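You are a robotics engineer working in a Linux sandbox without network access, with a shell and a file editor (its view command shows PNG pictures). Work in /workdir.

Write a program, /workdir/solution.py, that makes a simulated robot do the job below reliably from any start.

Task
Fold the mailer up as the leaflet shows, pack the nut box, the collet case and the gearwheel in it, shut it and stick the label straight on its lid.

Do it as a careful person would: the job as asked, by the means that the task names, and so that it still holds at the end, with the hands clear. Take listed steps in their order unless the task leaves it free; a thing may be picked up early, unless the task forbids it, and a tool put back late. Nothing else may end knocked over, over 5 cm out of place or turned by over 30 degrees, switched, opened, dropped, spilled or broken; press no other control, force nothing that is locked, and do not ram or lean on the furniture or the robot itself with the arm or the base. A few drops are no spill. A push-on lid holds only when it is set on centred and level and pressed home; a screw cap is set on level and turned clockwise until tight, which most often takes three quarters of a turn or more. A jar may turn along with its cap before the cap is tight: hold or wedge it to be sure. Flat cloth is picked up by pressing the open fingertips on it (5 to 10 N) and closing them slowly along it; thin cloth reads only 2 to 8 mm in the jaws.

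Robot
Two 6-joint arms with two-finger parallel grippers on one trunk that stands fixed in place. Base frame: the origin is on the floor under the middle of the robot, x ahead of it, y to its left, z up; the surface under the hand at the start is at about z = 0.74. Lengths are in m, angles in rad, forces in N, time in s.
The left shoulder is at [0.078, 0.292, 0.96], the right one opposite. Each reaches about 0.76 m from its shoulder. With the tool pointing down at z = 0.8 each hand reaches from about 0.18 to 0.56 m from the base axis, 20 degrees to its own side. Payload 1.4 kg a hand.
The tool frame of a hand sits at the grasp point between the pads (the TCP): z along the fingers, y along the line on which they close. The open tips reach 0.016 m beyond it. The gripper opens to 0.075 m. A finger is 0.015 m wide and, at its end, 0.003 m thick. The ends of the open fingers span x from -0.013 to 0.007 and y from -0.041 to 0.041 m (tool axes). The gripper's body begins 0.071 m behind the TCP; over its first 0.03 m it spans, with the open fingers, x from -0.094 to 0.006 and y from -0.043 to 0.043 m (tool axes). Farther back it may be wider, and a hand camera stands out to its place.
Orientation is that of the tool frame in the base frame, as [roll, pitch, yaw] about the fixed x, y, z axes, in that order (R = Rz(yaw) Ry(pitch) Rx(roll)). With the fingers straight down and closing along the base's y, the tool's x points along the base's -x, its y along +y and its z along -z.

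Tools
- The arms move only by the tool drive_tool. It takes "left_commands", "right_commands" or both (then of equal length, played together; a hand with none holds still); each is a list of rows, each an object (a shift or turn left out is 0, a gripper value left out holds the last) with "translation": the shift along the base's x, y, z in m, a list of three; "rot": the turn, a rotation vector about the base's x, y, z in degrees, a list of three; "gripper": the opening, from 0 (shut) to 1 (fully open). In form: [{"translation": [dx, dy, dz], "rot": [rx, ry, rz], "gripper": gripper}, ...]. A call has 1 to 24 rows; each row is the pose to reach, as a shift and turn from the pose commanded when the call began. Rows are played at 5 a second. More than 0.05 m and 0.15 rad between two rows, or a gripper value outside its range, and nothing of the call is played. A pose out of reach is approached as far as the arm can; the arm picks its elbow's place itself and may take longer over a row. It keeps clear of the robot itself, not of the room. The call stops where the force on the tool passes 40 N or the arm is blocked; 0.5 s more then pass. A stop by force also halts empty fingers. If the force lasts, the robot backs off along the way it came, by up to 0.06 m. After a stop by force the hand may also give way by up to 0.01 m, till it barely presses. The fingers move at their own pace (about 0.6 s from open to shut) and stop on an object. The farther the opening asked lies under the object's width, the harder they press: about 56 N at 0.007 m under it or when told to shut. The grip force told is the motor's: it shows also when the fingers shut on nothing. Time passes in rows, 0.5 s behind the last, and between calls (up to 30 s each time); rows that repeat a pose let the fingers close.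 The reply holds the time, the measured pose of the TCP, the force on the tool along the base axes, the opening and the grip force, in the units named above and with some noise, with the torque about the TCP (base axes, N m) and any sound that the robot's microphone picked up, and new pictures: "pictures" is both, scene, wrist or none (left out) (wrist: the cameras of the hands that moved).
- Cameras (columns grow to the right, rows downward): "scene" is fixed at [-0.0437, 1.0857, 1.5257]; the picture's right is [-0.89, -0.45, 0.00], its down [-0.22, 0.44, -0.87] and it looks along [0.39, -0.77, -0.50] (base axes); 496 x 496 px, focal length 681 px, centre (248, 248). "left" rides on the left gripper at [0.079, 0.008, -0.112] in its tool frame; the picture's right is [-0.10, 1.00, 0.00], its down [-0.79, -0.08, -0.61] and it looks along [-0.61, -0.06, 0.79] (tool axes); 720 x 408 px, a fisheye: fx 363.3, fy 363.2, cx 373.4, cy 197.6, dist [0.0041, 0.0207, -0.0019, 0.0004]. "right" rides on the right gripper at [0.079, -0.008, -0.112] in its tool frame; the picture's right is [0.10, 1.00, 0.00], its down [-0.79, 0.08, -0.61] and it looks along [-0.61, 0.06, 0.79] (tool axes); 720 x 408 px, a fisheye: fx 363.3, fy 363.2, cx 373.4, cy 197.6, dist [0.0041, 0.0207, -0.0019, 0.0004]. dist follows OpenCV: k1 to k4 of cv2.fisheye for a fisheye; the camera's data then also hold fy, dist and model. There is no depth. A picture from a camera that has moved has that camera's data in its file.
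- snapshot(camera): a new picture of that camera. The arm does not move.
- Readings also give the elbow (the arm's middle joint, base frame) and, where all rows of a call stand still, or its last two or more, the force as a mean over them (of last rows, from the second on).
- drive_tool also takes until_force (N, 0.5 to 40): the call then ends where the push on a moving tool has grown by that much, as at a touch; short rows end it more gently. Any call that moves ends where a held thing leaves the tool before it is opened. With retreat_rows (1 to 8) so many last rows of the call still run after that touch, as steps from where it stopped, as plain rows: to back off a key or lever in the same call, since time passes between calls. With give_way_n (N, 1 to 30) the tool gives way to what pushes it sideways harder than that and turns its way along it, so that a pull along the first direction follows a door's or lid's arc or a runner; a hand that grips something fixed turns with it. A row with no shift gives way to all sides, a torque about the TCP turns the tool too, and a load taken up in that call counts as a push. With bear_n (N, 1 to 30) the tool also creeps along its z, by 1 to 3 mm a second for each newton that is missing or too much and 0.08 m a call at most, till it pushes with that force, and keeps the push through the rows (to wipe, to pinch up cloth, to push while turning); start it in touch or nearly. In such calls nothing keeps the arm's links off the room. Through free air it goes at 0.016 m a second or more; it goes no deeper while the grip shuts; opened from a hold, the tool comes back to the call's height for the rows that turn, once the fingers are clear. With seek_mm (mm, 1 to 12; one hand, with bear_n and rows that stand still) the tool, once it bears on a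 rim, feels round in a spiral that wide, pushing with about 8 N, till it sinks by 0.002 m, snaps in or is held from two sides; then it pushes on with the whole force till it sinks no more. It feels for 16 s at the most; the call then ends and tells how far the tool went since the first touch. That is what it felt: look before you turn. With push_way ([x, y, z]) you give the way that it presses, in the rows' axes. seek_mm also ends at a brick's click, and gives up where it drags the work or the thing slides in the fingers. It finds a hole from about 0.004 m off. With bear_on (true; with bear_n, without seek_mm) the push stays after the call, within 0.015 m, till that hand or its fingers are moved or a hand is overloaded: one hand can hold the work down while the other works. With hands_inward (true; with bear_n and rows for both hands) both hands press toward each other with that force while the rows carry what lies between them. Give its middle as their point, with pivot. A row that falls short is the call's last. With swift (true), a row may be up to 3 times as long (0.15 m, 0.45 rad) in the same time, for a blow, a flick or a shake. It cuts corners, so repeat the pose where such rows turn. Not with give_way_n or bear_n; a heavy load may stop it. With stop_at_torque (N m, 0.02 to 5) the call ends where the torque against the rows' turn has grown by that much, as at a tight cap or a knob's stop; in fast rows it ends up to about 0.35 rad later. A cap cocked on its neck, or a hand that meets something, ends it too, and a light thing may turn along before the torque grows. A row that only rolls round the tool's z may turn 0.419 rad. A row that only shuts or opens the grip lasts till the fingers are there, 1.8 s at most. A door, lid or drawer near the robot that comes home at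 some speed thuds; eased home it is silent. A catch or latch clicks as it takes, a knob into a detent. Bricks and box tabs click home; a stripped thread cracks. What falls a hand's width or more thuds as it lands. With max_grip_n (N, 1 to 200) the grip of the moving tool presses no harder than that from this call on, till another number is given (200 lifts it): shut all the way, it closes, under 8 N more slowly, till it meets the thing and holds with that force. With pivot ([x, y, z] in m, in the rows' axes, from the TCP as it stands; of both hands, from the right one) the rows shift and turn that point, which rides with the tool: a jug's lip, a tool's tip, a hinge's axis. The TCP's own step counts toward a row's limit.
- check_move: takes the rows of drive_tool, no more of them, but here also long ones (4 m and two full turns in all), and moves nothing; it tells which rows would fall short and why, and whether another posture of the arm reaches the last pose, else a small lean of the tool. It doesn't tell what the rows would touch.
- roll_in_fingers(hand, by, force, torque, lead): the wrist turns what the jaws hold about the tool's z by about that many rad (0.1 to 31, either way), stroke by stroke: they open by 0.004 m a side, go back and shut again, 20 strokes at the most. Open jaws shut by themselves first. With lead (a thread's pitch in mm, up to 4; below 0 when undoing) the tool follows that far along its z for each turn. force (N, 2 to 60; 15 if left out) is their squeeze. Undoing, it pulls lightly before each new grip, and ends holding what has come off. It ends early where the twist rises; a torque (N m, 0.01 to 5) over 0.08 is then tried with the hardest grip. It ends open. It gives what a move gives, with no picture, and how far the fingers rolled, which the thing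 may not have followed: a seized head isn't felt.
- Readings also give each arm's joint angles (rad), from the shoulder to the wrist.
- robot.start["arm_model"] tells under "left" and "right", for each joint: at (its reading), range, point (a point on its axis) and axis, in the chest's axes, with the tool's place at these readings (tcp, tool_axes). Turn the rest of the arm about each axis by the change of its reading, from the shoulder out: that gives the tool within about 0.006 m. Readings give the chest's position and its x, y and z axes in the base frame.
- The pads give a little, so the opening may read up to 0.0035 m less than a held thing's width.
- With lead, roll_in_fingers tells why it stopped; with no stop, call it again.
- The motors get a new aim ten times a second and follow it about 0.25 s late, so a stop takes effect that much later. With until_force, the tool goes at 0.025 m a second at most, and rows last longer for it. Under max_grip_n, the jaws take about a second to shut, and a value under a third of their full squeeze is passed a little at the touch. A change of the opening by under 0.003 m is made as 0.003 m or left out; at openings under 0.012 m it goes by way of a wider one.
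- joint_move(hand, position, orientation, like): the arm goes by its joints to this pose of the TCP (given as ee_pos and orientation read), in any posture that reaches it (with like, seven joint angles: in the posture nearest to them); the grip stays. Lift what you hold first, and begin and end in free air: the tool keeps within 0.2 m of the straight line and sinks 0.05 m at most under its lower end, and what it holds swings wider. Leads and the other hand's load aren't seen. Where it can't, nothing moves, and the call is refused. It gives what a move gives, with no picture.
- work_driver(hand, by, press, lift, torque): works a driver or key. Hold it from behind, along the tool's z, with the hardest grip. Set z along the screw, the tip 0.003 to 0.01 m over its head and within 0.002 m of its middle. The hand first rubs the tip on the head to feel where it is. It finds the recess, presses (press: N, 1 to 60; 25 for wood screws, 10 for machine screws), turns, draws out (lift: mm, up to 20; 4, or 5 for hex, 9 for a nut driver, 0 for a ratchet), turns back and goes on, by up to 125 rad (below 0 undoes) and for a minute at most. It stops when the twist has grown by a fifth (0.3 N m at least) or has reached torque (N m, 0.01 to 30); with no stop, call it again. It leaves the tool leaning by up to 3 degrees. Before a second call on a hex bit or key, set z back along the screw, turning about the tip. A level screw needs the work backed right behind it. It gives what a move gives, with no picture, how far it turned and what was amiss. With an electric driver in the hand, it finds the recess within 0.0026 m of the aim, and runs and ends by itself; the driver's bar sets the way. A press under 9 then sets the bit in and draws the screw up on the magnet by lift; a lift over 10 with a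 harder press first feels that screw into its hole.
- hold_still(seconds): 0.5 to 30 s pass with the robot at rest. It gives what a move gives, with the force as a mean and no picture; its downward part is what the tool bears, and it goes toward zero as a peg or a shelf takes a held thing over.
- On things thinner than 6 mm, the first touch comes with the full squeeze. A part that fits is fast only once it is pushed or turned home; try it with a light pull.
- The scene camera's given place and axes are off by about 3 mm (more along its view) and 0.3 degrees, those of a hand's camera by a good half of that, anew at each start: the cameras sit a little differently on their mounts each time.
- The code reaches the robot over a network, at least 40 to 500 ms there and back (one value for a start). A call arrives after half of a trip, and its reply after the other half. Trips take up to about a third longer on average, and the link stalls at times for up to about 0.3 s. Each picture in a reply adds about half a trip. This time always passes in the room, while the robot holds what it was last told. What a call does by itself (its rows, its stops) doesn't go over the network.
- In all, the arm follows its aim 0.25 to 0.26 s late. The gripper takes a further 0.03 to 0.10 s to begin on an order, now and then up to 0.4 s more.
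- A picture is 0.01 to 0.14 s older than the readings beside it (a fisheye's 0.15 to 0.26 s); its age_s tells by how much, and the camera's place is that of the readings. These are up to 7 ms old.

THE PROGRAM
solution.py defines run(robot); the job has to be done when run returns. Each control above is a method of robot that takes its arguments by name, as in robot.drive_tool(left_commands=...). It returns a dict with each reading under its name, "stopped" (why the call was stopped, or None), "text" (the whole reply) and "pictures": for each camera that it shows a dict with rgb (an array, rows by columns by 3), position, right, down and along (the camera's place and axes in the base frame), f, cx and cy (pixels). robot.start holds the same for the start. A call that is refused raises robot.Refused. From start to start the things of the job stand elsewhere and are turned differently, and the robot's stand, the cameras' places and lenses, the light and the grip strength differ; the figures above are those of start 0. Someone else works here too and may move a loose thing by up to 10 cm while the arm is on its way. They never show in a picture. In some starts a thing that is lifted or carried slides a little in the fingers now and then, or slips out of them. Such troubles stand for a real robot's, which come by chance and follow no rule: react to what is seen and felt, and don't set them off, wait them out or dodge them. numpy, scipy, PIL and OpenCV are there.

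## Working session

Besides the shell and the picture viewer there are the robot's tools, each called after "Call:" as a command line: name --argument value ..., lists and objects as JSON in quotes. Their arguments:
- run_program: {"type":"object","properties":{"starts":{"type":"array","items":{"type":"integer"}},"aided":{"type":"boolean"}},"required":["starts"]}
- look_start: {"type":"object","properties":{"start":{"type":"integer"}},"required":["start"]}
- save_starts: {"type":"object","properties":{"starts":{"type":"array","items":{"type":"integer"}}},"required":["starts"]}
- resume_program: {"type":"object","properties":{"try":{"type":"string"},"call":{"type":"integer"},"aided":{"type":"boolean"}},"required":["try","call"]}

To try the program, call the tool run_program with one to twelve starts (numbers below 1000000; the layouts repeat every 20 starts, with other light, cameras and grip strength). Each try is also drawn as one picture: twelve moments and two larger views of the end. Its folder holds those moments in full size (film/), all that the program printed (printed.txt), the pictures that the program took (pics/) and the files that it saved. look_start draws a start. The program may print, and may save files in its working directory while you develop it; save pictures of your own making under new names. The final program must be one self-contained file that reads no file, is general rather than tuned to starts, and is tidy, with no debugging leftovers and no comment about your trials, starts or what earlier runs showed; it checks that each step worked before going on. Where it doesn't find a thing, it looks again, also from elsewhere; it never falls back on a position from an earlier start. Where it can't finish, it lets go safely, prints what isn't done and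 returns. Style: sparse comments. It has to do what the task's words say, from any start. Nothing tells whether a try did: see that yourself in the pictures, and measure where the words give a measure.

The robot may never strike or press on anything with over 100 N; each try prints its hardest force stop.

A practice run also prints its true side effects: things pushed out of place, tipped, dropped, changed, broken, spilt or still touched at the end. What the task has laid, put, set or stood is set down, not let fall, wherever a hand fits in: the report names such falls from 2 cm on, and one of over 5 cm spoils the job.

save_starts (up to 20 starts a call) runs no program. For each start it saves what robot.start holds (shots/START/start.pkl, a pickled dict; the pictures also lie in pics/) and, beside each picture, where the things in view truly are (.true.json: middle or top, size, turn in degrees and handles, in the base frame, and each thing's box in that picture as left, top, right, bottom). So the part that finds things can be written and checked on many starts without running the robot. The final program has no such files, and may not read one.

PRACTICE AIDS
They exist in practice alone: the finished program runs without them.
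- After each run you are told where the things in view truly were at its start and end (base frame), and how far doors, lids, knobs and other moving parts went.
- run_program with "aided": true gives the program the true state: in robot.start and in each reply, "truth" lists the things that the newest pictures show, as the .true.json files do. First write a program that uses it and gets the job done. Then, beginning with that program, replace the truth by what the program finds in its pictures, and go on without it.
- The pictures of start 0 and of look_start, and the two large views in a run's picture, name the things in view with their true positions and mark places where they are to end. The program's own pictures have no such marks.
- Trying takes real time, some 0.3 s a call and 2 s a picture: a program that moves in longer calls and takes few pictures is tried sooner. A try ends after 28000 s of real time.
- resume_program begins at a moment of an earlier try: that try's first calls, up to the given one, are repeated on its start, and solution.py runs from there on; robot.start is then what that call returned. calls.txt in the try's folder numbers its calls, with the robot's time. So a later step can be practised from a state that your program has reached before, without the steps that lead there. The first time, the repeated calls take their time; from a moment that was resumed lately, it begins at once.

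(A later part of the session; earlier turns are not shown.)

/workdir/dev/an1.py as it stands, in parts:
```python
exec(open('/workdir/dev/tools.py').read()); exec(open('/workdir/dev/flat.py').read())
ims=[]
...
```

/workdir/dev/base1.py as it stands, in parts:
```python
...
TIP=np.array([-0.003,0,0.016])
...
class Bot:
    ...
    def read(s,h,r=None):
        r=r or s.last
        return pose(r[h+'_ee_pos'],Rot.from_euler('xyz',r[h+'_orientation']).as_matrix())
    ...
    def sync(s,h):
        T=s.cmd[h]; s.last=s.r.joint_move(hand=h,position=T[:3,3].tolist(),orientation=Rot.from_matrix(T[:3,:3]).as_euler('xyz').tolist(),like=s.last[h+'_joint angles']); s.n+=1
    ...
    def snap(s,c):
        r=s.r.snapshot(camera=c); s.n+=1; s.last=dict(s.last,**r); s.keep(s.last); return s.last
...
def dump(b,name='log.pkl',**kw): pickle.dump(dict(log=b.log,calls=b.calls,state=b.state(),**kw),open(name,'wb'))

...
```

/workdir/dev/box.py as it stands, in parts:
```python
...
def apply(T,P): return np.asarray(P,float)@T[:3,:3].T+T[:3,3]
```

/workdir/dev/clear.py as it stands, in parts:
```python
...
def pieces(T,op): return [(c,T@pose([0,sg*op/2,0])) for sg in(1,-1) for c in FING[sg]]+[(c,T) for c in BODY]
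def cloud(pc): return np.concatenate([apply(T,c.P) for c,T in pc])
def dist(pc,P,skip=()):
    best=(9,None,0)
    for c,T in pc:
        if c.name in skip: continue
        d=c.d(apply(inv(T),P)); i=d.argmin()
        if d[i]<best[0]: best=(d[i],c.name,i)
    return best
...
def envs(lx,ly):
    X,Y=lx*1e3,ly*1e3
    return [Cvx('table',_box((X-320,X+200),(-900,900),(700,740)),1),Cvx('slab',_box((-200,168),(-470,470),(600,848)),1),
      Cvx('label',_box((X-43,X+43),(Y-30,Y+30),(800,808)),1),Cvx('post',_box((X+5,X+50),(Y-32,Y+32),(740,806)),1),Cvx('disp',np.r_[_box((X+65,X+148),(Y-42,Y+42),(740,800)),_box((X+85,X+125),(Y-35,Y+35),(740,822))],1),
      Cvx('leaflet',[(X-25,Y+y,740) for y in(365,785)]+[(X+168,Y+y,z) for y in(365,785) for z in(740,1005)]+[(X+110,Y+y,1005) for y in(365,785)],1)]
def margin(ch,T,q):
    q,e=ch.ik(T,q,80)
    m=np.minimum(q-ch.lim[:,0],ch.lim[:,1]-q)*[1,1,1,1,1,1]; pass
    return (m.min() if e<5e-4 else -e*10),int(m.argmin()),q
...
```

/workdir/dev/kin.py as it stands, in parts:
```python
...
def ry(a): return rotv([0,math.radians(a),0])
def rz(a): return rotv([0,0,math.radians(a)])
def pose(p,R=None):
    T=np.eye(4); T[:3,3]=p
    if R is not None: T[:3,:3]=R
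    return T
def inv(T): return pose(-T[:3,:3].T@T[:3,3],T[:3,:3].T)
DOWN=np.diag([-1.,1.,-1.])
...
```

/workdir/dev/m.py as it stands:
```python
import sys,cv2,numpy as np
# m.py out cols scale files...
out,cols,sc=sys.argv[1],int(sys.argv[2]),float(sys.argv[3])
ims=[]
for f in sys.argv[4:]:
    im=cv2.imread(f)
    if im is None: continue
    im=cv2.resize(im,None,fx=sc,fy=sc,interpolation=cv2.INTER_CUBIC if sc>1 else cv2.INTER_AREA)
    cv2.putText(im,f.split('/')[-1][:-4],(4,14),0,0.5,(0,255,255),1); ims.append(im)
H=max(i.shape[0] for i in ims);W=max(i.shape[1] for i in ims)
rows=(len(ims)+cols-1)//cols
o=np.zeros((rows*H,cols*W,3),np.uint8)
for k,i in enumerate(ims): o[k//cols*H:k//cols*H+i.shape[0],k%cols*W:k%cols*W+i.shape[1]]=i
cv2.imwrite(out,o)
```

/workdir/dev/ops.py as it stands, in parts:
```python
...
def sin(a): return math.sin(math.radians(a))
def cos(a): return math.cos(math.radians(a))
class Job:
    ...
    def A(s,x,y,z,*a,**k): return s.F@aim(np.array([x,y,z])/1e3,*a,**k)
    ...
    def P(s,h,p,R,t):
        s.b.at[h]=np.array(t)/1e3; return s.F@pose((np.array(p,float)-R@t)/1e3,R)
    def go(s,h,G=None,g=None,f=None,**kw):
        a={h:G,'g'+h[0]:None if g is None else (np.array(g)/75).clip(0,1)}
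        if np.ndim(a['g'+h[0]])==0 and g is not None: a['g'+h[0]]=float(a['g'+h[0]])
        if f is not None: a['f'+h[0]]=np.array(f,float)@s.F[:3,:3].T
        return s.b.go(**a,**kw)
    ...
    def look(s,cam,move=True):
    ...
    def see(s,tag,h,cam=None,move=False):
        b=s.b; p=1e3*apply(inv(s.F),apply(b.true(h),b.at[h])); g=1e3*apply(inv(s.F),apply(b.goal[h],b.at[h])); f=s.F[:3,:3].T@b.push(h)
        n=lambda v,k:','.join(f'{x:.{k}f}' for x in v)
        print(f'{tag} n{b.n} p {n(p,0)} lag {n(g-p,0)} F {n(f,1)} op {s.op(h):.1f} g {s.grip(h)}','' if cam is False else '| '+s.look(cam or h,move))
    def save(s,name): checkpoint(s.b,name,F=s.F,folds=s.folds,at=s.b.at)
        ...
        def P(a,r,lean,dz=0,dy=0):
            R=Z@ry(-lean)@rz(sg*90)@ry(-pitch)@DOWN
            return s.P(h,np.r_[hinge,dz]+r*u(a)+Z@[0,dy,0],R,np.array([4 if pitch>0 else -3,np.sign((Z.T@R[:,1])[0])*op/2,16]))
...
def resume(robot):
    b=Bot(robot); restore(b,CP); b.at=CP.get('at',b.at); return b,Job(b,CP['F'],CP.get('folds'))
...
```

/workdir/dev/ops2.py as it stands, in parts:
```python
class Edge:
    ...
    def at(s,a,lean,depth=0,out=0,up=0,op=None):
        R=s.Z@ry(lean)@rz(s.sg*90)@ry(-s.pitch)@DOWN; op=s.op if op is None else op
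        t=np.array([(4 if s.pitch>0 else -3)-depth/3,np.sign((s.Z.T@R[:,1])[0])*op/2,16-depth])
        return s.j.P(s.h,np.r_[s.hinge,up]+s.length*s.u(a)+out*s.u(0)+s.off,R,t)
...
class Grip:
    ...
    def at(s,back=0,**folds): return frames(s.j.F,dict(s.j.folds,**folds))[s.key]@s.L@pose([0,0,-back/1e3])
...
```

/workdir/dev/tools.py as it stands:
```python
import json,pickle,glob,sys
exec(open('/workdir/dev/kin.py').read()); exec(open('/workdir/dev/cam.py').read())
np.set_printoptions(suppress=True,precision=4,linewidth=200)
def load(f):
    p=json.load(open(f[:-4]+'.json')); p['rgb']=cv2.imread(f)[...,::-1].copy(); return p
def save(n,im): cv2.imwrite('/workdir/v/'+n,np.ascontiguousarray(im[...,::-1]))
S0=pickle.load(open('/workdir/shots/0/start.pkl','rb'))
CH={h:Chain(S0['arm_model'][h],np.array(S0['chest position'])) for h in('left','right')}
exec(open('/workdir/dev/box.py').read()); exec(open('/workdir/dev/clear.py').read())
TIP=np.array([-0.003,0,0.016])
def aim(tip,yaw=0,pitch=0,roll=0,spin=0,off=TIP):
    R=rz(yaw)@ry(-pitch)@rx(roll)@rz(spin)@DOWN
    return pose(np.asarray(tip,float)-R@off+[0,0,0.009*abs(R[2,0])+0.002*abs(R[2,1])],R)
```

View /workdir/v/a.png

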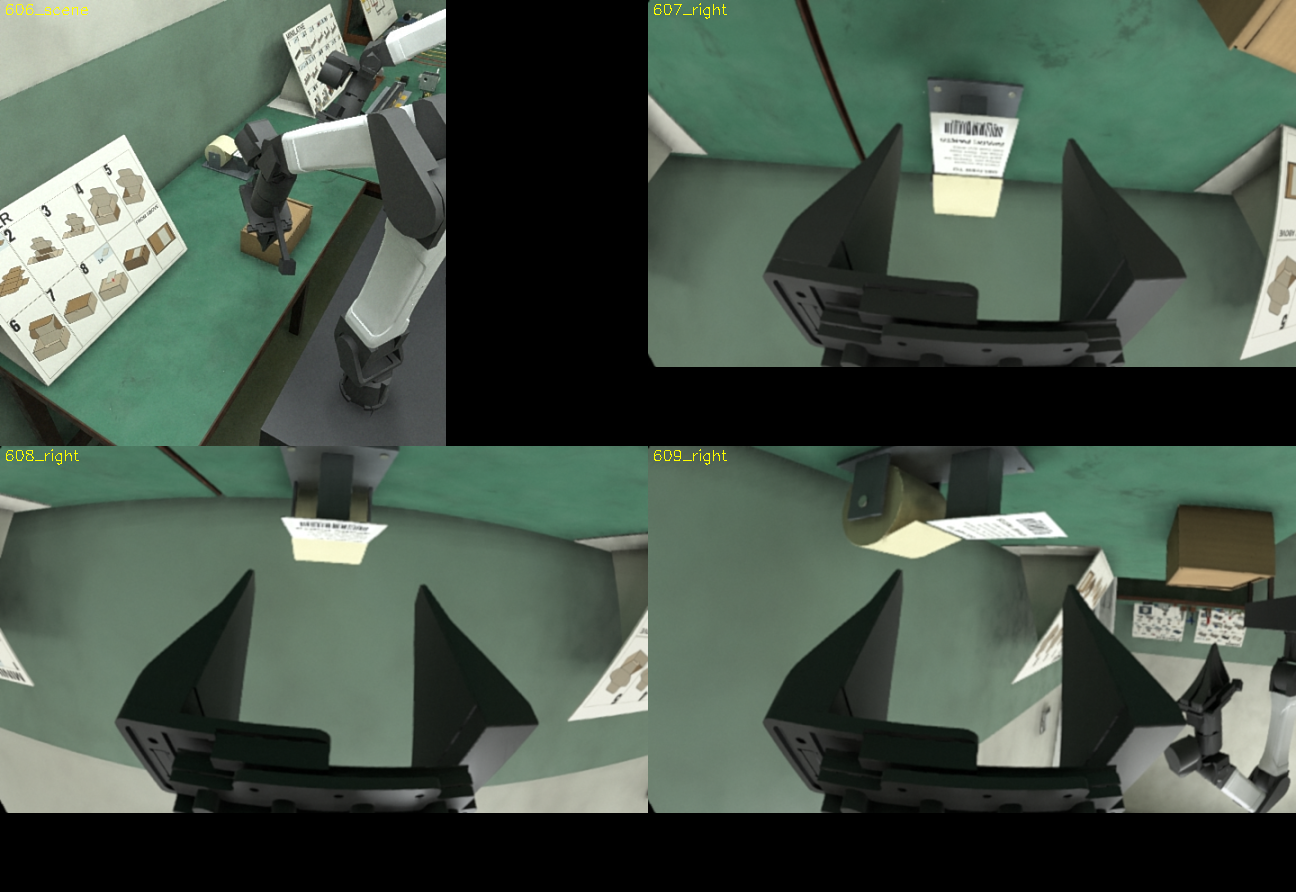

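```bash
cd /workdir/dev; cat > an24.py <<'E'
exec(open('tools.py').read())
LAY=sorted({(.61,-.28),(.51,-.33),(.46,-.38),(.51,-.28),(.46,-.18),(.46,-.23),(.56,-.28),(.56,-.33),(.51,-.18),(.56,-.38),(.46,-.33)})
slab=envs(.5,0)[1]
def ev(h,p,Y,d,sp):
    G=aim(p,Y,90-d,0,sp); best=(-99,0)
    for q0 in(CH[h].q0,):
        m,k,q=margin(CH[h],G,q0); best=max(best,(math.degrees(m),k+1))
    s=dist([(slab,np.eye(4))],cloud(pieces(G,0.02)))[0]*1e3
    return f'{best[0]:3.0f}j{best[1]}' if s>5 or best[0]<0 else ' slab'
print('        ',*[f'{x:.2f}{y:.2f}'.replace('0.','') for x,y in LAY],'| box x .365 .40 .44 at y -.15 -.05 .05')
for sp in(90,-90):
  for d in(10,20,30):
    for Y in(0,25,45,65,90):
        print(f'{sp:3d} {d} {Y:2d}',*[ev('right',[x-0.033,y,0.806],Y,d,sp) for x,y in LAY],'|',*[ev('right',[x-0.033,y,0.812],Y,d,sp) for x in(.365,.40,.44) for y in(-.15,-.05,.05)])
E
python3 an24.py
```

```text
         46-38 46-33 46-23 46-18 51-33 51-28 51-18 56-38 56-33 56-28 61-28 | box x .365 .40 .44 at y -.15 -.05 .05
 90 10  0 -99j0 -99j0 -99j0 -54j4 -99j0 -82j4 -27j4 -39j4 -40j4 -33j4   1j4 | -38j4  slab  slab -42j4  slab  slab -35j4  slab  slab
 90 10 25 -65j4 -99j0 -99j0 -99j0 -66j4 -92j4 -83j4  -2j4 -22j4 -35j4   1j4 | -99j0 -66j4  slab -99j0 -59j4  slab -99j0 -44j4  slab
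 90 10 45 -70j6 -15j6 -90j4 -99j0   1j6  -6j4 -50j4  -9j6   5j6   7j4  13j6 | -99j0 -99j0 -40j4 -99j0 -99j0 -29j4 -99j0 -86j4 -13j4
 90 10 65 -99j0 -99j0 -43j6   2j6 -99j0 -93j6   3j6 -99j0 -99j0 -66j6 -48j6 | -99j0 -99j0 -66j4 -75j4 -99j0 -40j4 -28j4 -51j4 -14j4
 90 10 90 -90j4 -46j4   1j6 -31j6 -82j4 -40j4 -40j6 -99j0 -99j0 -90j4 -75j4 | -51j6 -99j0 -99j0 -58j6 -99j0 -99j0 -65j6 -99j0 -99j0
 90 20  0 -58j4 -63j4 -13j4   7j4  -9j4  -1j4  13j4   9j4   9j4  11j4  20j4 |  slab  slab  slab  slab  slab  slab  slab  slab  slab
 90 20 25  slab -15j4 -59j4 -43j4   7j4   0j4   0j4   8j6  13j6  12j4  18j6 | -89j3  slab  slab -76j3  slab  slab -38j4  slab  slab
 90 20 45 -85j6 -45j6   4j4 -11j4 -29j6  -6j6  10j4 -43j6 -20j6  -1j6   1j6 | -99j0 -49j4  slab -83j3 -25j4  slab -31j4   0j4  16j4
 90 20 65 -99j0 -99j0 -68j6 -28j6 -99j0 -99j0 -26j6 -99j0 -99j0 -85j6 -75j6 | -11j4 -38j4  slab  -9j6  -1j4  10j4 -10j6  10j4  17j4
 90 20 90 -35j4  -6j4 -40j6 -74j6 -30j4 -25j6 -80j6 -76j4 -77j4 -99j0 -93j4 | -91j6 -99j0 -99j0 -95j6 -99j0 -99j0 -99j0 -99j0 -99j0
 90 30  0  11j3  10j3  16j3  23j3  21j3  23j3  33j3  24j6  29j6  33j4  33j6 |  16j3  34j5  32j5  19j3  38j5  34j5  25j3  41j5  37j5
 90 30 25 -11j6   4j6  10j3  13j3   7j6  14j6  24j3   2j6   8j6  14j6  14j6 |  -2j3  19j3  42j3   5j3  23j3  45j3  12j3  28j3  47j6
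 90 30 45 -86j6 -56j6  -2j6   8j6 -44j6 -21j6   7j6 -57j6 -36j6 -17j6 -14j6 | -15j3  10j3  30j3   3j3  16j3  35j3  12j3  23j3  32j6
 90 30 65 -99j0 -99j0 -73j6 -41j6 -99j0 -97j6 -41j6 -99j0 -99j0 -89j6 -83j6 | -19j6  10j3  22j6 -22j6  10j6  19j6 -24j6   7j6  16j6
 90 30 90 -99j0 -99j0 -99j0 -99j0 -99j0 -99j0 -99j0 -99j0 -99j0 -99j0 -99j0 | -99j0 -47j6  -6j6 -99j0 -54j6 -14j6 -99j0 -62j6 -21j6
-90 10  0 -91j4 -99j0 -99j0 -99j0 -77j4 -97j4 -81j4 -15j4 -31j4 -40j4  -1j4 | -99j0 -25j4  -4j6 -99j0 -32j4  slab -99j0 -26j4  slab
-90 10 25   7j4 -18j4 -83j4 -99j0   1j4 -20j4 -47j4  16j4   9j4   3j4  12j4 | -99j0 -99j0 -42j4 -99j0 -99j0 -30j4 -99j0 -87j4 -14j4
-90 10 45   9j5  12j5   1j4 -20j4  16j5  21j4   3j4  14j5  19j5  25j5  27j5 | -99j0 -99j0 -65j4 -81j4 -93j4 -39j4 -42j4 -48j4 -14j4
-90 10 65 -13j4  11j5  10j5  16j5   9j5   8j5  17j5 -11j4   8j5   9j5  10j5 |   3j4 -44j4 -26j4  10j4 -16j4  -5j4  17j4   3j4   6j4
-90 10 90 -99j0 -99j0 -26j4  11j5 -99j0 -91j3   2j4 -99j0 -99j0 -99j0 -81j4 |   9j5  14j5  17j4   9j5  13j5  25j4   9j5  12j5  24j5
-90 20  0  -7j4 -38j4 -61j4 -37j4   1j4  -8j4   2j4  16j4  11j4   9j4  19j4 | -67j3 -15j6 -37j6 -58j4  slab -20j6 -25j4  slab  -6j6
-90 20 25  30j5  21j4  -2j4 -16j4  26j4  17j4   7j4  38j5  32j4  25j4  33j4 | -99j0 -52j4  slab -80j3 -25j4  slab -31j4   1j4  17j4
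-90 20 45  19j5  21j5  30j3  19j4  23j5  28j5  28j4  22j5  26j5  30j5  32j5 | -29j4 -37j4  slab   1j4  -6j4  10j4  11j4   8j4  16j4
-90 20 65  18j4  19j5  19j5  23j5  18j5  18j5  24j5  15j4  18j5  19j5  19j5 |  20j3  11j4  13j4  26j5  20j4  20j4  27j5  29j4  27j4
-90 20 90 -99j0 -60j4  14j4  19j5 -98j4 -49j4  19j5 -93j4 -31j4 -28j4 -52j4 |  18j5  22j5  33j5  18j5  22j5  31j5  18j5  21j5  29j5
-90 30  0  18j3  12j3  10j3  13j3  24j3  21j3  19j6  38j4  34j4  30j6  30j6 |  -5j3 -29j6 -51j6   5j3 -14j6 -36j6  12j6  -2j6 -23j6
-90 30 25  36j3  28j3  18j3  17j3  38j3  33j3  29j3  44j5  49j5  45j3  49j6 | -10j3   9j3   9j6   4j3  15j3  13j6  13j3  22j3  16j6
-90 30 45  29j5  31j5  33j3  29j3  33j5  36j5  42j3  31j5  34j5  38j5  39j5 |   6j3  12j3  27j3  14j3  19j3  29j6  24j3  28j3  31j6
-90 30 65  30j5  28j5  29j5  33j5  28j5  28j5  33j5  23j4  28j5  29j5  29j5 |  22j3  22j3  33j3  31j3  30j3  40j3  35j5  40j3  47j6
-90 30 90 -55j4   0j4  27j4  28j5 -35j4   3j4  28j5 -54j4 -44j4 -26j4 -34j3 |  28j5  32j5  40j5  28j5  31j5  39j5  28j5  31j5  37j5
```

```bash
cd /workdir/dev; cat > e20.py <<'E'
def lab(j,cam):
    t=[t for t in j.b.snap(cam)['truth'] if t['name']=='label']; print('   ',t and {k:v for k,v in t[0].items() if k!='name'})
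def run(robot):
    b,j=resume(robot); h='right'; b.at[h]=TIP
    try:
        b.go(left=aim([0.43,-0.05,0.90],-50,45)); b.sync(h)
        L=pose([0.56,-0.28,0.806]); R=rz(65)@ry(-72)@rz(-90)@DOWN; T=pose(np.array([-0.029,-0.019,0])-R@TIP,R); G=L@T
        b.go(right=aim([0.42,-0.33,0.90],55,45,0,-45)); b.go(right=G@pose([0,0,-0.04]),gr=0.4,hold=1); b.sync(h); b.go(right=G,hold=2,step=0.01); lab(j,'left'); lab(j,h)
        b.go(gr=0,hold=5,max_grip_n=20); j.see('got',h,False); lab(j,'left')
        for d in([-0.005,0,0.012],[-0.012,0,0.03],[-0.05,0,0.05]):
            b.go(right=pose(d)@G,hold=2,step=0.004); j.see('pull',h,False); lab(j,'left')
        lab(j,h); j.save('u')
    finally: dump(b)
E
./mk ../runs/091_start9/cp_t.pkl e20.py
```

```text
(no output)
```

Call:
resume_program --try "091_start9" --call 543 --aided true

```text
start 9: the program ran to its end; ended at 904 s after 17 calls; force stops 0; side effects: spares label is still touched; picture: runs/093_start9/film.png
truly, at the start (base frame, m): mailer middle [0.38, -0.086, 0.741], turned -84.0 degrees; nut box middle [0.446, 0.284, 0.748], turned 22.0 degrees; mailer inside top [0.384, -0.085, 0.743], turned -84.0 degrees; collet case middle [0.367, 0.377, 0.748], turned -94.0 degrees; gearwheel middle [0.304, 0.219, 0.748], turned -131.0 degrees; label middle [0.56, -0.28, 0.806], turned -90.0 degrees; mailer left inner wall middle [0.36, 0.1, 0.741], turned to -0.0 degrees (shut 90.0, open 0.0); mailer front wall middle [0.296, -0.095, 0.741], turned to 0.0 degrees (shut 90.0, open 0.0); mailer left wall top middle [0.364, 0.065, 0.741], turned to -0.0 degrees (shut 90.0, open 0.0); mailer left front ear middle [0.287, 0.007, 0.741], turned to -0.0 degrees (shut 90.0, open 0.0); mailer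 left outer wall middle [0.367, 0.03, 0.741], turned to -0.0 degrees (shut 90.0, open 0.0); mailer right front ear middle [0.308, -0.197, 0.741], turned to -0.0 degrees (shut 90.0, open 0.0); mailer left back ear middle [0.451, 0.025, 0.741], turned to 0.0 degrees (shut 90.0, open 0.0); mailer right outer wall middle [0.392, -0.201, 0.741], turned to -0.0 degrees (shut 90.0, open 0.0); mailer back wall middle [0.463, -0.077, 0.741], turned to -0.0 degrees (shut 90.0, open 0.0); leaflet middle [0.634, 0.293, 0.873], turned -91.0 degrees
truly, at the end (base frame, m): mailer middle [0.37, -0.059, 0.741], turned -90.0 degrees; mailer inside top [0.374, -0.059, 0.743], turned -90.0 degrees; label middle [0.509, -0.28, 0.842], turned -86.0 degrees; mailer lid middle [0.37, -0.059, 0.805], turned to 91.0 degrees (shut 90.0, open 0.0); mailer left wall top middle [0.37, 0.021, 0.807], turned to 88.7 degrees (shut 90.0, open 0.0); mailer back wall middle [0.421, -0.059, 0.774], turned to 91.2 degrees (shut 90.0, open 0.0); mailer left lid wing middle [0.372, 0.011, 0.781], turned to 94.3 degrees (shut 90.0, open 0.0); mailer right wall top middle [0.37, -0.139, 0.807], turned to 81.7 degrees (shut 90.0, open 0.0); mailer left inner wall middle [0.37, 0.017, 0.775], turned to 90.7 degrees (shut 90.0, open 0.0); mailer left outer wall middle [0.37, 0.025, 0.774], turned to 89.6 degrees (shut 90.0, open 0.0); mailer tuck flap middle [0.321, -0.059, 0.774], turned to 88.6 degrees (shut 90.0, open 0.0); mailer front wall middle [0.318, -0.059, 0.774], turned to 89.2 degrees (shut 90.0, open 0.0); mailer right inner wall middle [0.37, -0.135, 0.776], turned to 97.6 degrees (shut 90.0, open 0.0); mailer right outer wall middle [0.37, -0.142, 0.774], turned to 89.6 degrees (shut 90.0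, open 0.0); red gear guard middle [0.34, -0.584, 0.765], turned -90.0 degrees; spindle gear middle [0.45, -0.643, 0.767], turned 0.0 degrees
truly, parts that move: mailer left inner wall turns from 90 (shut) to 0 (open) degrees: -0 at the start, -0 to 90.7 on the way, 90.7 at the end; mailer front wall turns from 90 (shut) to 0 (open) degrees: 0 at the start, 0 to 89.2 on the way, 89.2 at the end; mailer left wall top turns from 90 (shut) to 0 (open) degrees: -0 at the start, -0 to 88.7 on the way, 88.7 at the end; mailer left front ear turns from 90 (shut) to 0 (open) degrees: -0 at the start, -0 to 89.4 on the way, 89.4 at the end; mailer left outer wall turns from 90 (shut) to 0 (open) degrees: -0 at the start, -0 to 89.6 on the way, 89.6 at the end; mailer right front ear turns from 90 (shut) to 0 (open) degrees: -0 at the start, -0 to -0 on the way, -0 at the end; mailer left back ear turns from 90 (shut) to 0 (open) degrees: 0 at the start, 0 to 0 on the way, 0 at the end; mailer right outer wall turns from 90 (shut) to 0 (open) degrees: -0 at the start, -0 to 89.6 on the way, 89.6 at the end
    {'centre': [0.56, -0.28, 0.806], 'size': [0.06, 0.085, 0.0], 'yaw': -90.0, 'tilt': 0, 'foot_top_z': [0.805, 0.806]}
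    {'centre': [0.56, -0.28, 0.806], 'size': [0.06, 0.085, 0.0], 'yaw': -90.0, 'tilt': 0, 'foot_top_z': [0.805, 0.806]}
got n552 p 160,-240,66 lag 1,0,0 F 0.8,0.2,-0.1 op 0.2 g 41.5 
    {'centre': [0.56, -0.28, 0.811], 'size': [0.06, 0.085, 0.0], 'yaw': -90.0, 'tilt': 0, 'foot_top_z': [0.806, 0.816]}
pull n554 p 155,-239,76 lag 1,-1,2 F 0.7,-0.2,0.2 op 0.2 g 40.9 
    {'centre': [0.554, -0.277, 0.814], 'size': [0.06, 0.085, 0.0], 'yaw': -87.0, 'tilt': 15, 'foot_top_z': [0.802, 0.826]}
pull n556 p 149,-238,93 lag 0,-2,3 F 0.4,-0.7,0.4 op 0.2 g 40.7 
    {'centre': [0.547, -0.278, 0.823], 'size': [0.06, 0.085, 0.0], 'yaw': -86.0, 'tilt': 26, 'foot_top_z': [0.803, 0.843]}
pull n558 p 111,-240,113 lag -0,-0,3 F -0.1,-0.4,0.4 op 0.2 g 40.9 
    {'centre': [0.509, -0.28, 0.842], 'size': [0.06, 0.085, 0.0], 'yaw': -86.0, 'tilt': 26, 'foot_top_z': [0.823, 0.862]}
    {'centre': [0.509, -0.28, 0.842], 'size': [0.06, 0.085, 0.0], 'yaw': -86.0, 'tilt': 26, 'foot_top_z': [0.823, 0.862]}
CHECKPOINT u 560
```

```bash
cd /workdir/dev; d=$(ls -d /workdir/runs/*/ | tail -1); python3 m.py ../v/a.png 2 0.9 $(ls $d/pics/*.png | tail -6)
```

```text
(no output)
```

View /workdir/v/a.png

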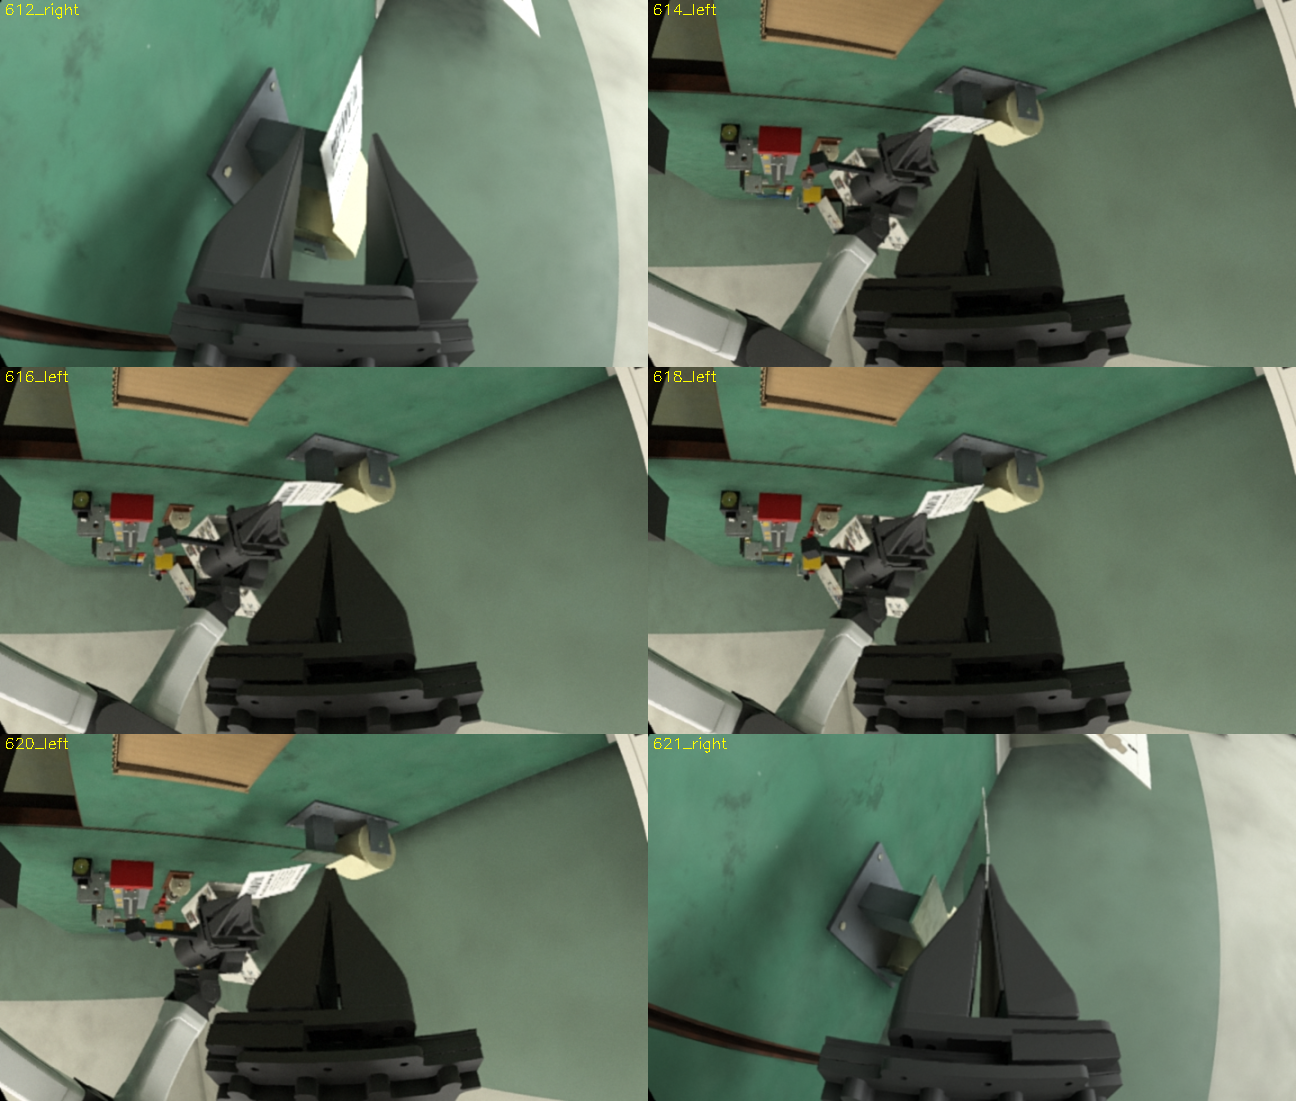

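```bash
cd /workdir/dev; cat > e21.py <<'E'
def lab(j,cam):
    t=[t for t in j.b.snap(cam)['truth'] if t['name']=='label']; print('   ',t and (np.round(1e3*apply(inv(j.F),t[0]['centre'])),t[0]['yaw']+90,t[0]['tilt'],t[0]['foot_top_z']))
def run(robot):
    b,j=resume(robot); h='right'; o='left'; b.at[h]=b.at[o]=TIP
    try:
        R=rz(62)@ry(-74)@rz(-90)@DOWN; G=lambda z,x=0,y=0:j.P(h,(-29+x,-19+y,68+z),R,TIP*1e3)
        Q=lambda x,y,z:j.A(x,y,68+z,-75,40)
        j.go(o,Q(-10,110,70)); j.go(h,[G(70,20,-60),G(60,4,2)],hold=2,step=0.02); b.sync(h); j.see('over',h,False); lab(j,o)
        for z in(35,20,8): j.go(h,G(z,4*(z/35)**2,2*(z/35)**2),hold=1,step=0.003); j.see(f'z {z}',h,False); lab(j,o)
        j.go(h,G(4),hold=1,step=0.002); lab(j,o); j.save('v')
        for x,y in((25,10),(-5,12)):
            j.go(o,[Q(x,y,25),Q(x,y,8)]); j.go(o,Q(x,y,0),f=(0,0,-4),step=0.002,hold=1); j.go(o,Q(x,y,0),f=(0,0,-7),hold=3); j.see('press',o,False)
            if x>0: j.go(o,Q(x,y,25),f=(0,0,0),ramp=1)
        lab(j,'scene')
        j.go(h,g=12,hold=3); j.go(h,G(10),hold=1,step=0.002); lab(j,h)
        for d in(10,20,40): j.go(h,G(10,-d*cos(62),-d*sin(62)),hold=1,step=0.002); j.see('out',h,False); lab(j,h)
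        j.go(h,G(60,-30,-80)); j.go(o,[Q(-5,12,25),Q(-10,110,70)],f=(0,0,0),ramp=1,hold=1); lab(j,o)
    finally: dump(b)
E
./mk ../runs/093_start9/cp_u.pkl e21.py
```

```text
(no output)
```

Call:
resume_program --try "093_start9" --call 560 --aided true

```text
start 9: the program ran to its end; ended at 941 s after 32 calls; force stops 0; side effects: none; picture: runs/094_start9/film.png
truly, at the start (base frame, m): mailer middle [0.38, -0.086, 0.741], turned -84.0 degrees; nut box middle [0.446, 0.284, 0.748], turned 22.0 degrees; mailer inside top [0.384, -0.085, 0.743], turned -84.0 degrees; collet case middle [0.367, 0.377, 0.748], turned -94.0 degrees; gearwheel middle [0.304, 0.219, 0.748], turned -131.0 degrees; label middle [0.56, -0.28, 0.806], turned -90.0 degrees; mailer left inner wall middle [0.36, 0.1, 0.741], turned to -0.0 degrees (shut 90.0, open 0.0); mailer front wall middle [0.296, -0.095, 0.741], turned to 0.0 degrees (shut 90.0, open 0.0); mailer left wall top middle [0.364, 0.065, 0.741], turned to -0.0 degrees (shut 90.0, open 0.0); mailer left front ear middle [0.287, 0.007, 0.741], turned to -0.0 degrees (shut 90.0, open 0.0); mailer left outer wall middle [0.367, 0.03, 0.741], turned to -0.0 degrees (shut 90.0, open 0.0); mailer right front ear middle [0.308, -0.197, 0.741], turned to -0.0 degrees (shut 90.0, open 0.0); mailer left back ear middle [0.451, 0.025, 0.741], turned to 0.0 degrees (shut 90.0, open 0.0); mailer right outer wall middle [0.392, -0.201, 0.741], turned to -0.0 degrees (shut 90.0, open 0.0); mailer back wall middle [0.463, -0.077, 0.741], turned to -0.0 degrees (shut 90.0, open 0.0); leaflet middle [0.634, 0.293, 0.873], turned -91.0 degrees
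truly, at the end (base frame, m): mailer middle [0.37, -0.059, 0.741], turned -90.0 degrees; label middle [0.371, -0.062, 0.806], turned -89.0 degrees; mailer right wall top middle [0.37, -0.139, 0.807], turned to 81.7 degrees (shut 90.0, open 0.0); mailer right front ear middle [0.341, -0.139, 0.773], turned to 89.5 degrees (shut 90.0, open 0.0); mailer right inner wall middle [0.37, -0.135, 0.776], turned to 97.6 degrees (shut 90.0, open 0.0); mailer front wall middle [0.318, -0.059, 0.774], turned to 89.2 degrees (shut 90.0, open 0.0); mailer right outer wall middle [0.37, -0.142, 0.774], turned to 89.6 degrees (shut 90.0, open 0.0); mailer tuck flap middle [0.321, -0.059, 0.773], turned to 88.3 degrees (shut 90.0, open 0.0); mailer lid middle [0.37, -0.059, 0.804], turned to 91.3 degrees (shut 90.0, open 0.0); mailer left wall top middle [0.37, 0.021, 0.807], turned to 88.7 degrees (shut 90.0, open 0.0); mailer left lid wing middle [0.372, 0.011, 0.781], turned to 94.3 degrees (shut 90.0, open 0.0); mailer left outer wall middle [0.37, 0.025, 0.774], turned to 89.6 degrees (shut 90.0, open 0.0); mailer left inner wall middle [0.37, 0.017, 0.775], turned to 90.7 degrees (shut 90.0, open 0.0); mailer back wall middle [0.421, -0.059, 0.774], turned to 91.2 degrees (shut 90.0, open 0.0); leaflet middle [0.634, 0.294, 0.873], turned -91.0 degrees
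truly, parts that move: mailer left inner wall turns from 90 (shut) to 0 (open) degrees: -0 at the start, -0 to 90.7 on the way, 90.7 at the end; mailer front wall turns from 90 (shut) to 0 (open) degrees: 0 at the start, 0 to 89.3 on the way, 89.2 at the end; mailer left wall top turns from 90 (shut) to 0 (open) degrees: -0 at the start, -0 to 88.7 on the way, 88.7 at the end; mailer left front ear turns from 90 (shut) to 0 (open) degrees: -0 at the start, -0 to 89.4 on the way, 89.4 at the end; mailer left outer wall turns from 90 (shut) to 0 (open) degrees: -0 at the start, -0 to 89.6 on the way, 89.6 at the end; mailer right front ear turns from 90 (shut) to 0 (open) degrees: -0 at the start, -0 to 89.5 on the way, 89.5 at the end; mailer left back ear turns from 90 (shut) to 0 (open) degrees: 0 at the start, 0 to 0 on the way, 0 at the end; mailer right outer wall turns from 90 (shut) to 0 (open) degrees: -0 at the start, -0 to 89.6 on the way, 89.6 at the end
over n563 p -25,-17,129 lag -0,0,-1 F 0.0,0.4,-0.6 op 0.2 g 40.4 
    (array([  3.,  -4., 118.]), 0.0, 24, [0.84, 0.876])
z 35 n565 p -26,-17,103 lag 1,0,0 F 0.2,0.7,-0.3 op 0.2 g 41.0 
    (array([ 2., -4., 92.]), 0.0, 25, [0.813, 0.85])
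z 20 n567 p -27,-18,89 lag -1,0,-1 F 0.0,0.1,0.0 op 0.2 g 40.9 
    (array([ 1., -2., 83.]), -2.0, 15, [0.809, 0.836])
z 8 n569 p -29,-18,77 lag -0,-0,-1 F 0.1,-0.1,-0.2 op 0.2 g 41.0 
    (array([ 1., -2., 77.]), -2.0, 8, [0.809, 0.826])
    (array([ 1., -1., 76.]), -2.0, 7, [0.809, 0.824])
CHECKPOINT v 572
press n575 p 23,13,74 lag 2,-3,-0 F 0.8,-1.3,-8.4 op 0.0 g 0.2 
press n579 p -7,13,73 lag 2,-1,1 F 0.2,0.1,-6.9 op 0.0 g 0.0 
    (array([ 2., -1., 76.]), 2.0, 29, [0.805, 0.827])
    (array([ 1., -3., 73.]), 1.0, 11, [0.805, 0.821])
out n584 p -34,-27,78 lag -0,-0,-0 F -0.3,-0.7,0.2 op 12.2 g 0.1 
    (array([ 1., -3., 72.]), 1.0, 8, [0.805, 0.818])
out n586 p -37,-36,78 lag -2,-1,-0 F -0.5,-1.3,0.2 op 12.2 g 0.0 
    (array([ 1., -3., 70.]), 1.0, 7, [0.805, 0.815])
  TEXT 588 ["right hand out of reach, approached as far as the arm can: row 9 (row 9: the arm would meet the robot's body; short by 0.004 m and"]
out n588 p -45,-49,77 lag 0,0,0 F 0.0,0.0,0.0 op 12.2 g 0.0 
    (array([ 1., -3., 67.]), 1.0, 3, [0.805, 0.809])
  TEXT 590 ["right hand out of reach, approached as far as the arm can: row 1 (row 1: the arm would meet the robot's body; short by 0.025 m and"]
    (array([ 1., -3., 66.]), 1.0, 2, [0.805, 0.808])
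```

```bash
cd /workdir/dev; d=$(ls -d /workdir/runs/*/ | tail -1); python3 m.py ../v/a.png 3 0.6 $(ls $d/pics/*.png | tail -11)
```

```text
(no output)
```

View /workdir/v/a.png

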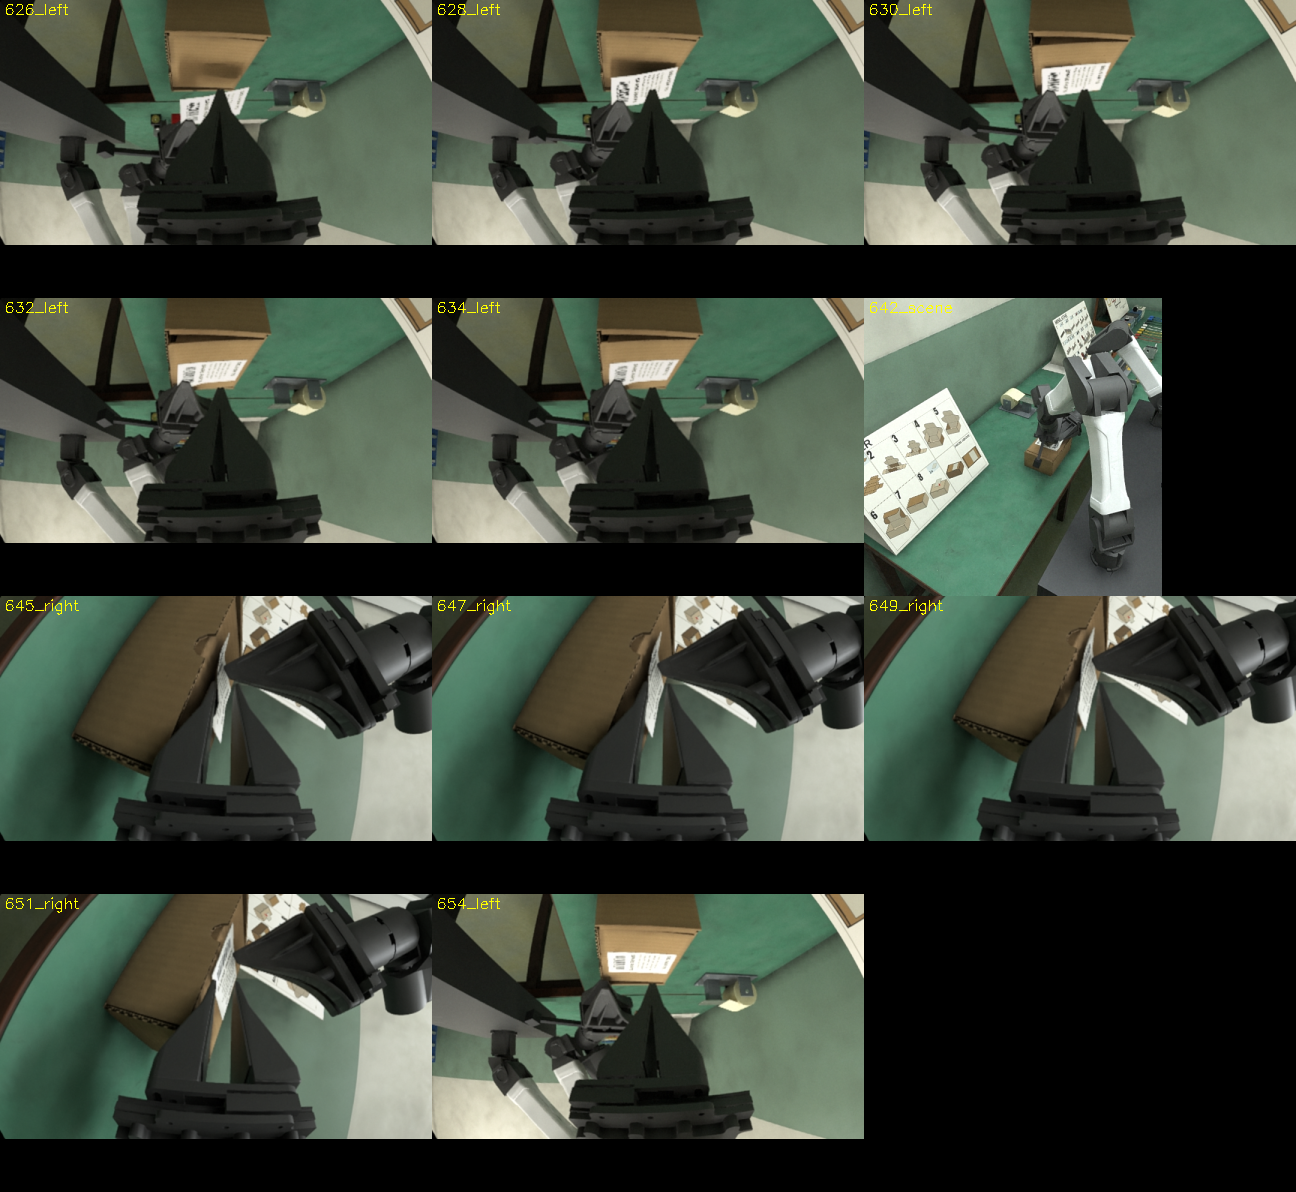

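```bash
cd /workdir/dev
for r in 088 089 091 094; do stat -c '%w %y %n' ../runs/${r}_start9/printed.txt ../runs/${r}_start9/pics | cut -c12-19,47-55,72-; done; stat -c '%y %n' ../runs/029*/log.pkl; cat flat.py; cat arm.py | cut -c1-300
cat > e22.py <<'E'
def run(robot):
    b,j=resume(robot); h='left'; b.at[h]=np.array([0,0,0.016])
    try:
        print(j.look('scene')); F=j.F
        G=lambda z,x=0,y=0,a=0:F@pose([x/1e3,y/1e3,0],rz(a))@aim(np.array([20,20,z])/1e3,-20,10)
        j.go(h,[G(60),G(10)],70,hold=1); j.go(h,G(3),f=(0,0,-4),step=0.001,hold=2); j.see('on',h)
        j.go(h,G(3,0,50),f=[(0,1.5,-5)],step=0.003,hold=3); j.see('left',h)
        j.go(h,G(3,-30,50),f=[(-1.5,0,-5)],step=0.003,hold=3); j.see('back',h)
        j.go(h,G(3,-30,50,-15),f=[(0,0,-8)],turn=0.03,hold=3); j.see('turn',h)
        j.go(h,G(3,-30,0,-15),f=[(0,-5,-12)],step=0.003,hold=3); j.see('right',h)
    finally: dump(b)
E
./mk ../runs/006_start9/cp_cal.pkl e22.py
```

```text
02:26:43 02:30:14 ../runs/088_start9/printed.txt
02:26:44 02:30:14 ../runs/088_start9/pics
02:32:44 02:38:11 ../runs/089_start9/printed.txt
02:34:06 02:38:11 ../runs/089_start9/pics
02:47:21 02:48:55 ../runs/091_start9/printed.txt
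02:47:26 02:48:55 ../runs/091_start9/pics
02:53:32 02:55:23 ../runs/094_start9/printed.txt
02:53:49 02:55:23 ../runs/094_start9/pics
HALF=np.array([(-116.5,10),(-116.5,80),(-114.5,80),(-112,105),(-99,128),(-57,128),(-53,128),(-53,148.3),(-49,148.3),(-46.5,218.1),(46.5,218.1),(49,148.3),(53,148.3),(53,128),(57,128),(99,128),(112,105),(114.5,80),(118.5,76),(121,83),(128,97),(141,113),(157,125),(165,128),(190,128),(209,72.5),(215.5,72.5),(215.5,68),(258,68),(266,65),(272,59),(275,50),(275,0)])*1e-3
def outline(step=0.005):
    P=[];N=[]
    for sg in(1,-1):
        for a,b in zip(HALF[:-1],HALF[1:]):
            L=np.linalg.norm(b-a)
            if L<0.011: continue
            t=(b-a)/L; n=np.array([-t[1],t[0]])
            for u in np.linspace(0.003,L-0.003,max(2,int(L/step))):
                P.append((a+t*u)*[1,sg]); N.append(n*[1,sg])
    return np.array(P),np.array(N)
def cardness(rgb):
    f=cv2.GaussianBlur(rgb.astype(np.float32),(0,0),0.7)
    return (f[...,0]-f[...,1])/(f.sum(-1)+30), f.sum(-1)/3
def fit_flat(p,C,F,it=(40,25,15,10,6,4,3,3)):
    P,N=outline(); P3=np.c_[P,np.full(len(P),0.0005)]@F[:3,:3].T+F[:3,3]; N3=np.c_[N,0*N[:,0]]@F[:3,:3].T
    f=cv2.GaussianBlur(p['rgb'].astype(np.float32),(0,0),0.7); H,W=f.shape[:2]
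    card=f[...,0]-f[...,1]; br=f.sum(-1)/3
    C=C.copy()
    for w in it:
        uv=project(p,P3,C); T3=np.cross([0,0,1],N3); t=project(p,P3+1e-3*T3,C)-uv; n=np.c_[t[:,1],-t[:,0]]; n/=np.linalg.norm(n,axis=1)[:,None]
        n*=np.sign(((project(p,P3+1e-3*N3,C)-uv)*n).sum(1))[:,None]
        s=np.arange(-w-3,w+3.1,0.5); Q=(uv[:,None]+s[None,:,None]*n[:,None]).astype(np.float32)
        v=cv2.remap(card,Q[...,0],Q[...,1],cv2.INTER_LINEAR); b=cv2.remap(br,Q[...,0],Q[...,1],cv2.INTER_LINEAR)
        g=v[:,:-4]-v[:,4:]; ss=s[2:-2]
        k=np.clip(g[:,4:-4].argmax(1)+4,5,len(ss)-6); i=np.arange(len(k))
        wg=np.maximum(np.stack([g[i,k+j] for j in range(-4,5)],1)-0.4*g[i,k][:,None],0)+1e-9
        d=ss[k]+0.5*(wg*np.arange(-4,5)).sum(1)/wg.sum(1)
        ok=(g[i,k]>15)&(v[i,k+6]<-15)&(v[i,k-2]>5)&(uv[:,0]>4)&(uv[:,0]<W-5)&(uv[:,1]>4)&(uv[:,1]<H-5)
        tg=uv+d[:,None]*n
        for _ in range(3):
            u0=project(p,P3,C); r=((tg-u0)*n).sum(1); Jm=[]
            for j in range(6):
                e=np.zeros(6); e[j]=1e-5
                Jm.append(((project(p,P3,C@pose(e[:3],rotv(e[3:])))-u0)*n).sum(1)/1e-5)
            Jm=np.array(Jm).T; wt=ok/(1+(r/(0.25*w))**2)
            Hs=Jm.T@(Jm*wt[:,None])
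            e=np.linalg.solve(Hs+np.diag([1e4*w]*3+[1e3*w]*3),Jm.T@(wt*r)); C=C@pose(e[:3],rotv(e[3:]))
    return C,r,ok,uv,Hs
ARM={'left': {'at': [0.41068, 0.06301, 0.0, 1.5865, 1.49226, 1.56853, 0.41225], 'range': [[-2.58309, 3.01942], [-1.53589, 2.05949], [0.0, 0.0], [0.03491, 3.05433], [-1.53589, 1.53589], [0.03491, 3.10669], [-2.05949, 2.05949]], 'point': [[0.06, 0.3, -0.0409], [0.0783, 0.292, 0.0], [0.0783, 0.292, 0.0stat: cannot statx '../runs/029*/log.pkl': No such file or directory
```

Call:
resume_program --try "006_start9" --call 12 --aided true

```text
refused: try: one of 083_start9, 084_start9, 085_start9, 086_start9, 087_start9, 088_start9, 089_start9, 090_start9, 091_start9, 092_start9, 093_start9, 094_start9
```

```bash
cd /workdir; ls runs/*/log.pkl | wc -l; du -sh runs; ls runs/029_start0 runs/080_start9; python3 dev/m.py v/a.png 5 0.55 $(for i in $(seq 0 19); do echo shots/$i/pics/000_scene.png; done)
```

```text
73
1.1G	runs
runs/029_start0:
calls.txt
film.png
printed.txt
solution.py

runs/080_start9:
calls.txt
cp_i.pkl
cp_n1.pkl
cp_n2.pkl
cp_o.pkl
film
film.png
log.pkl
printed.txt
solution.py
```

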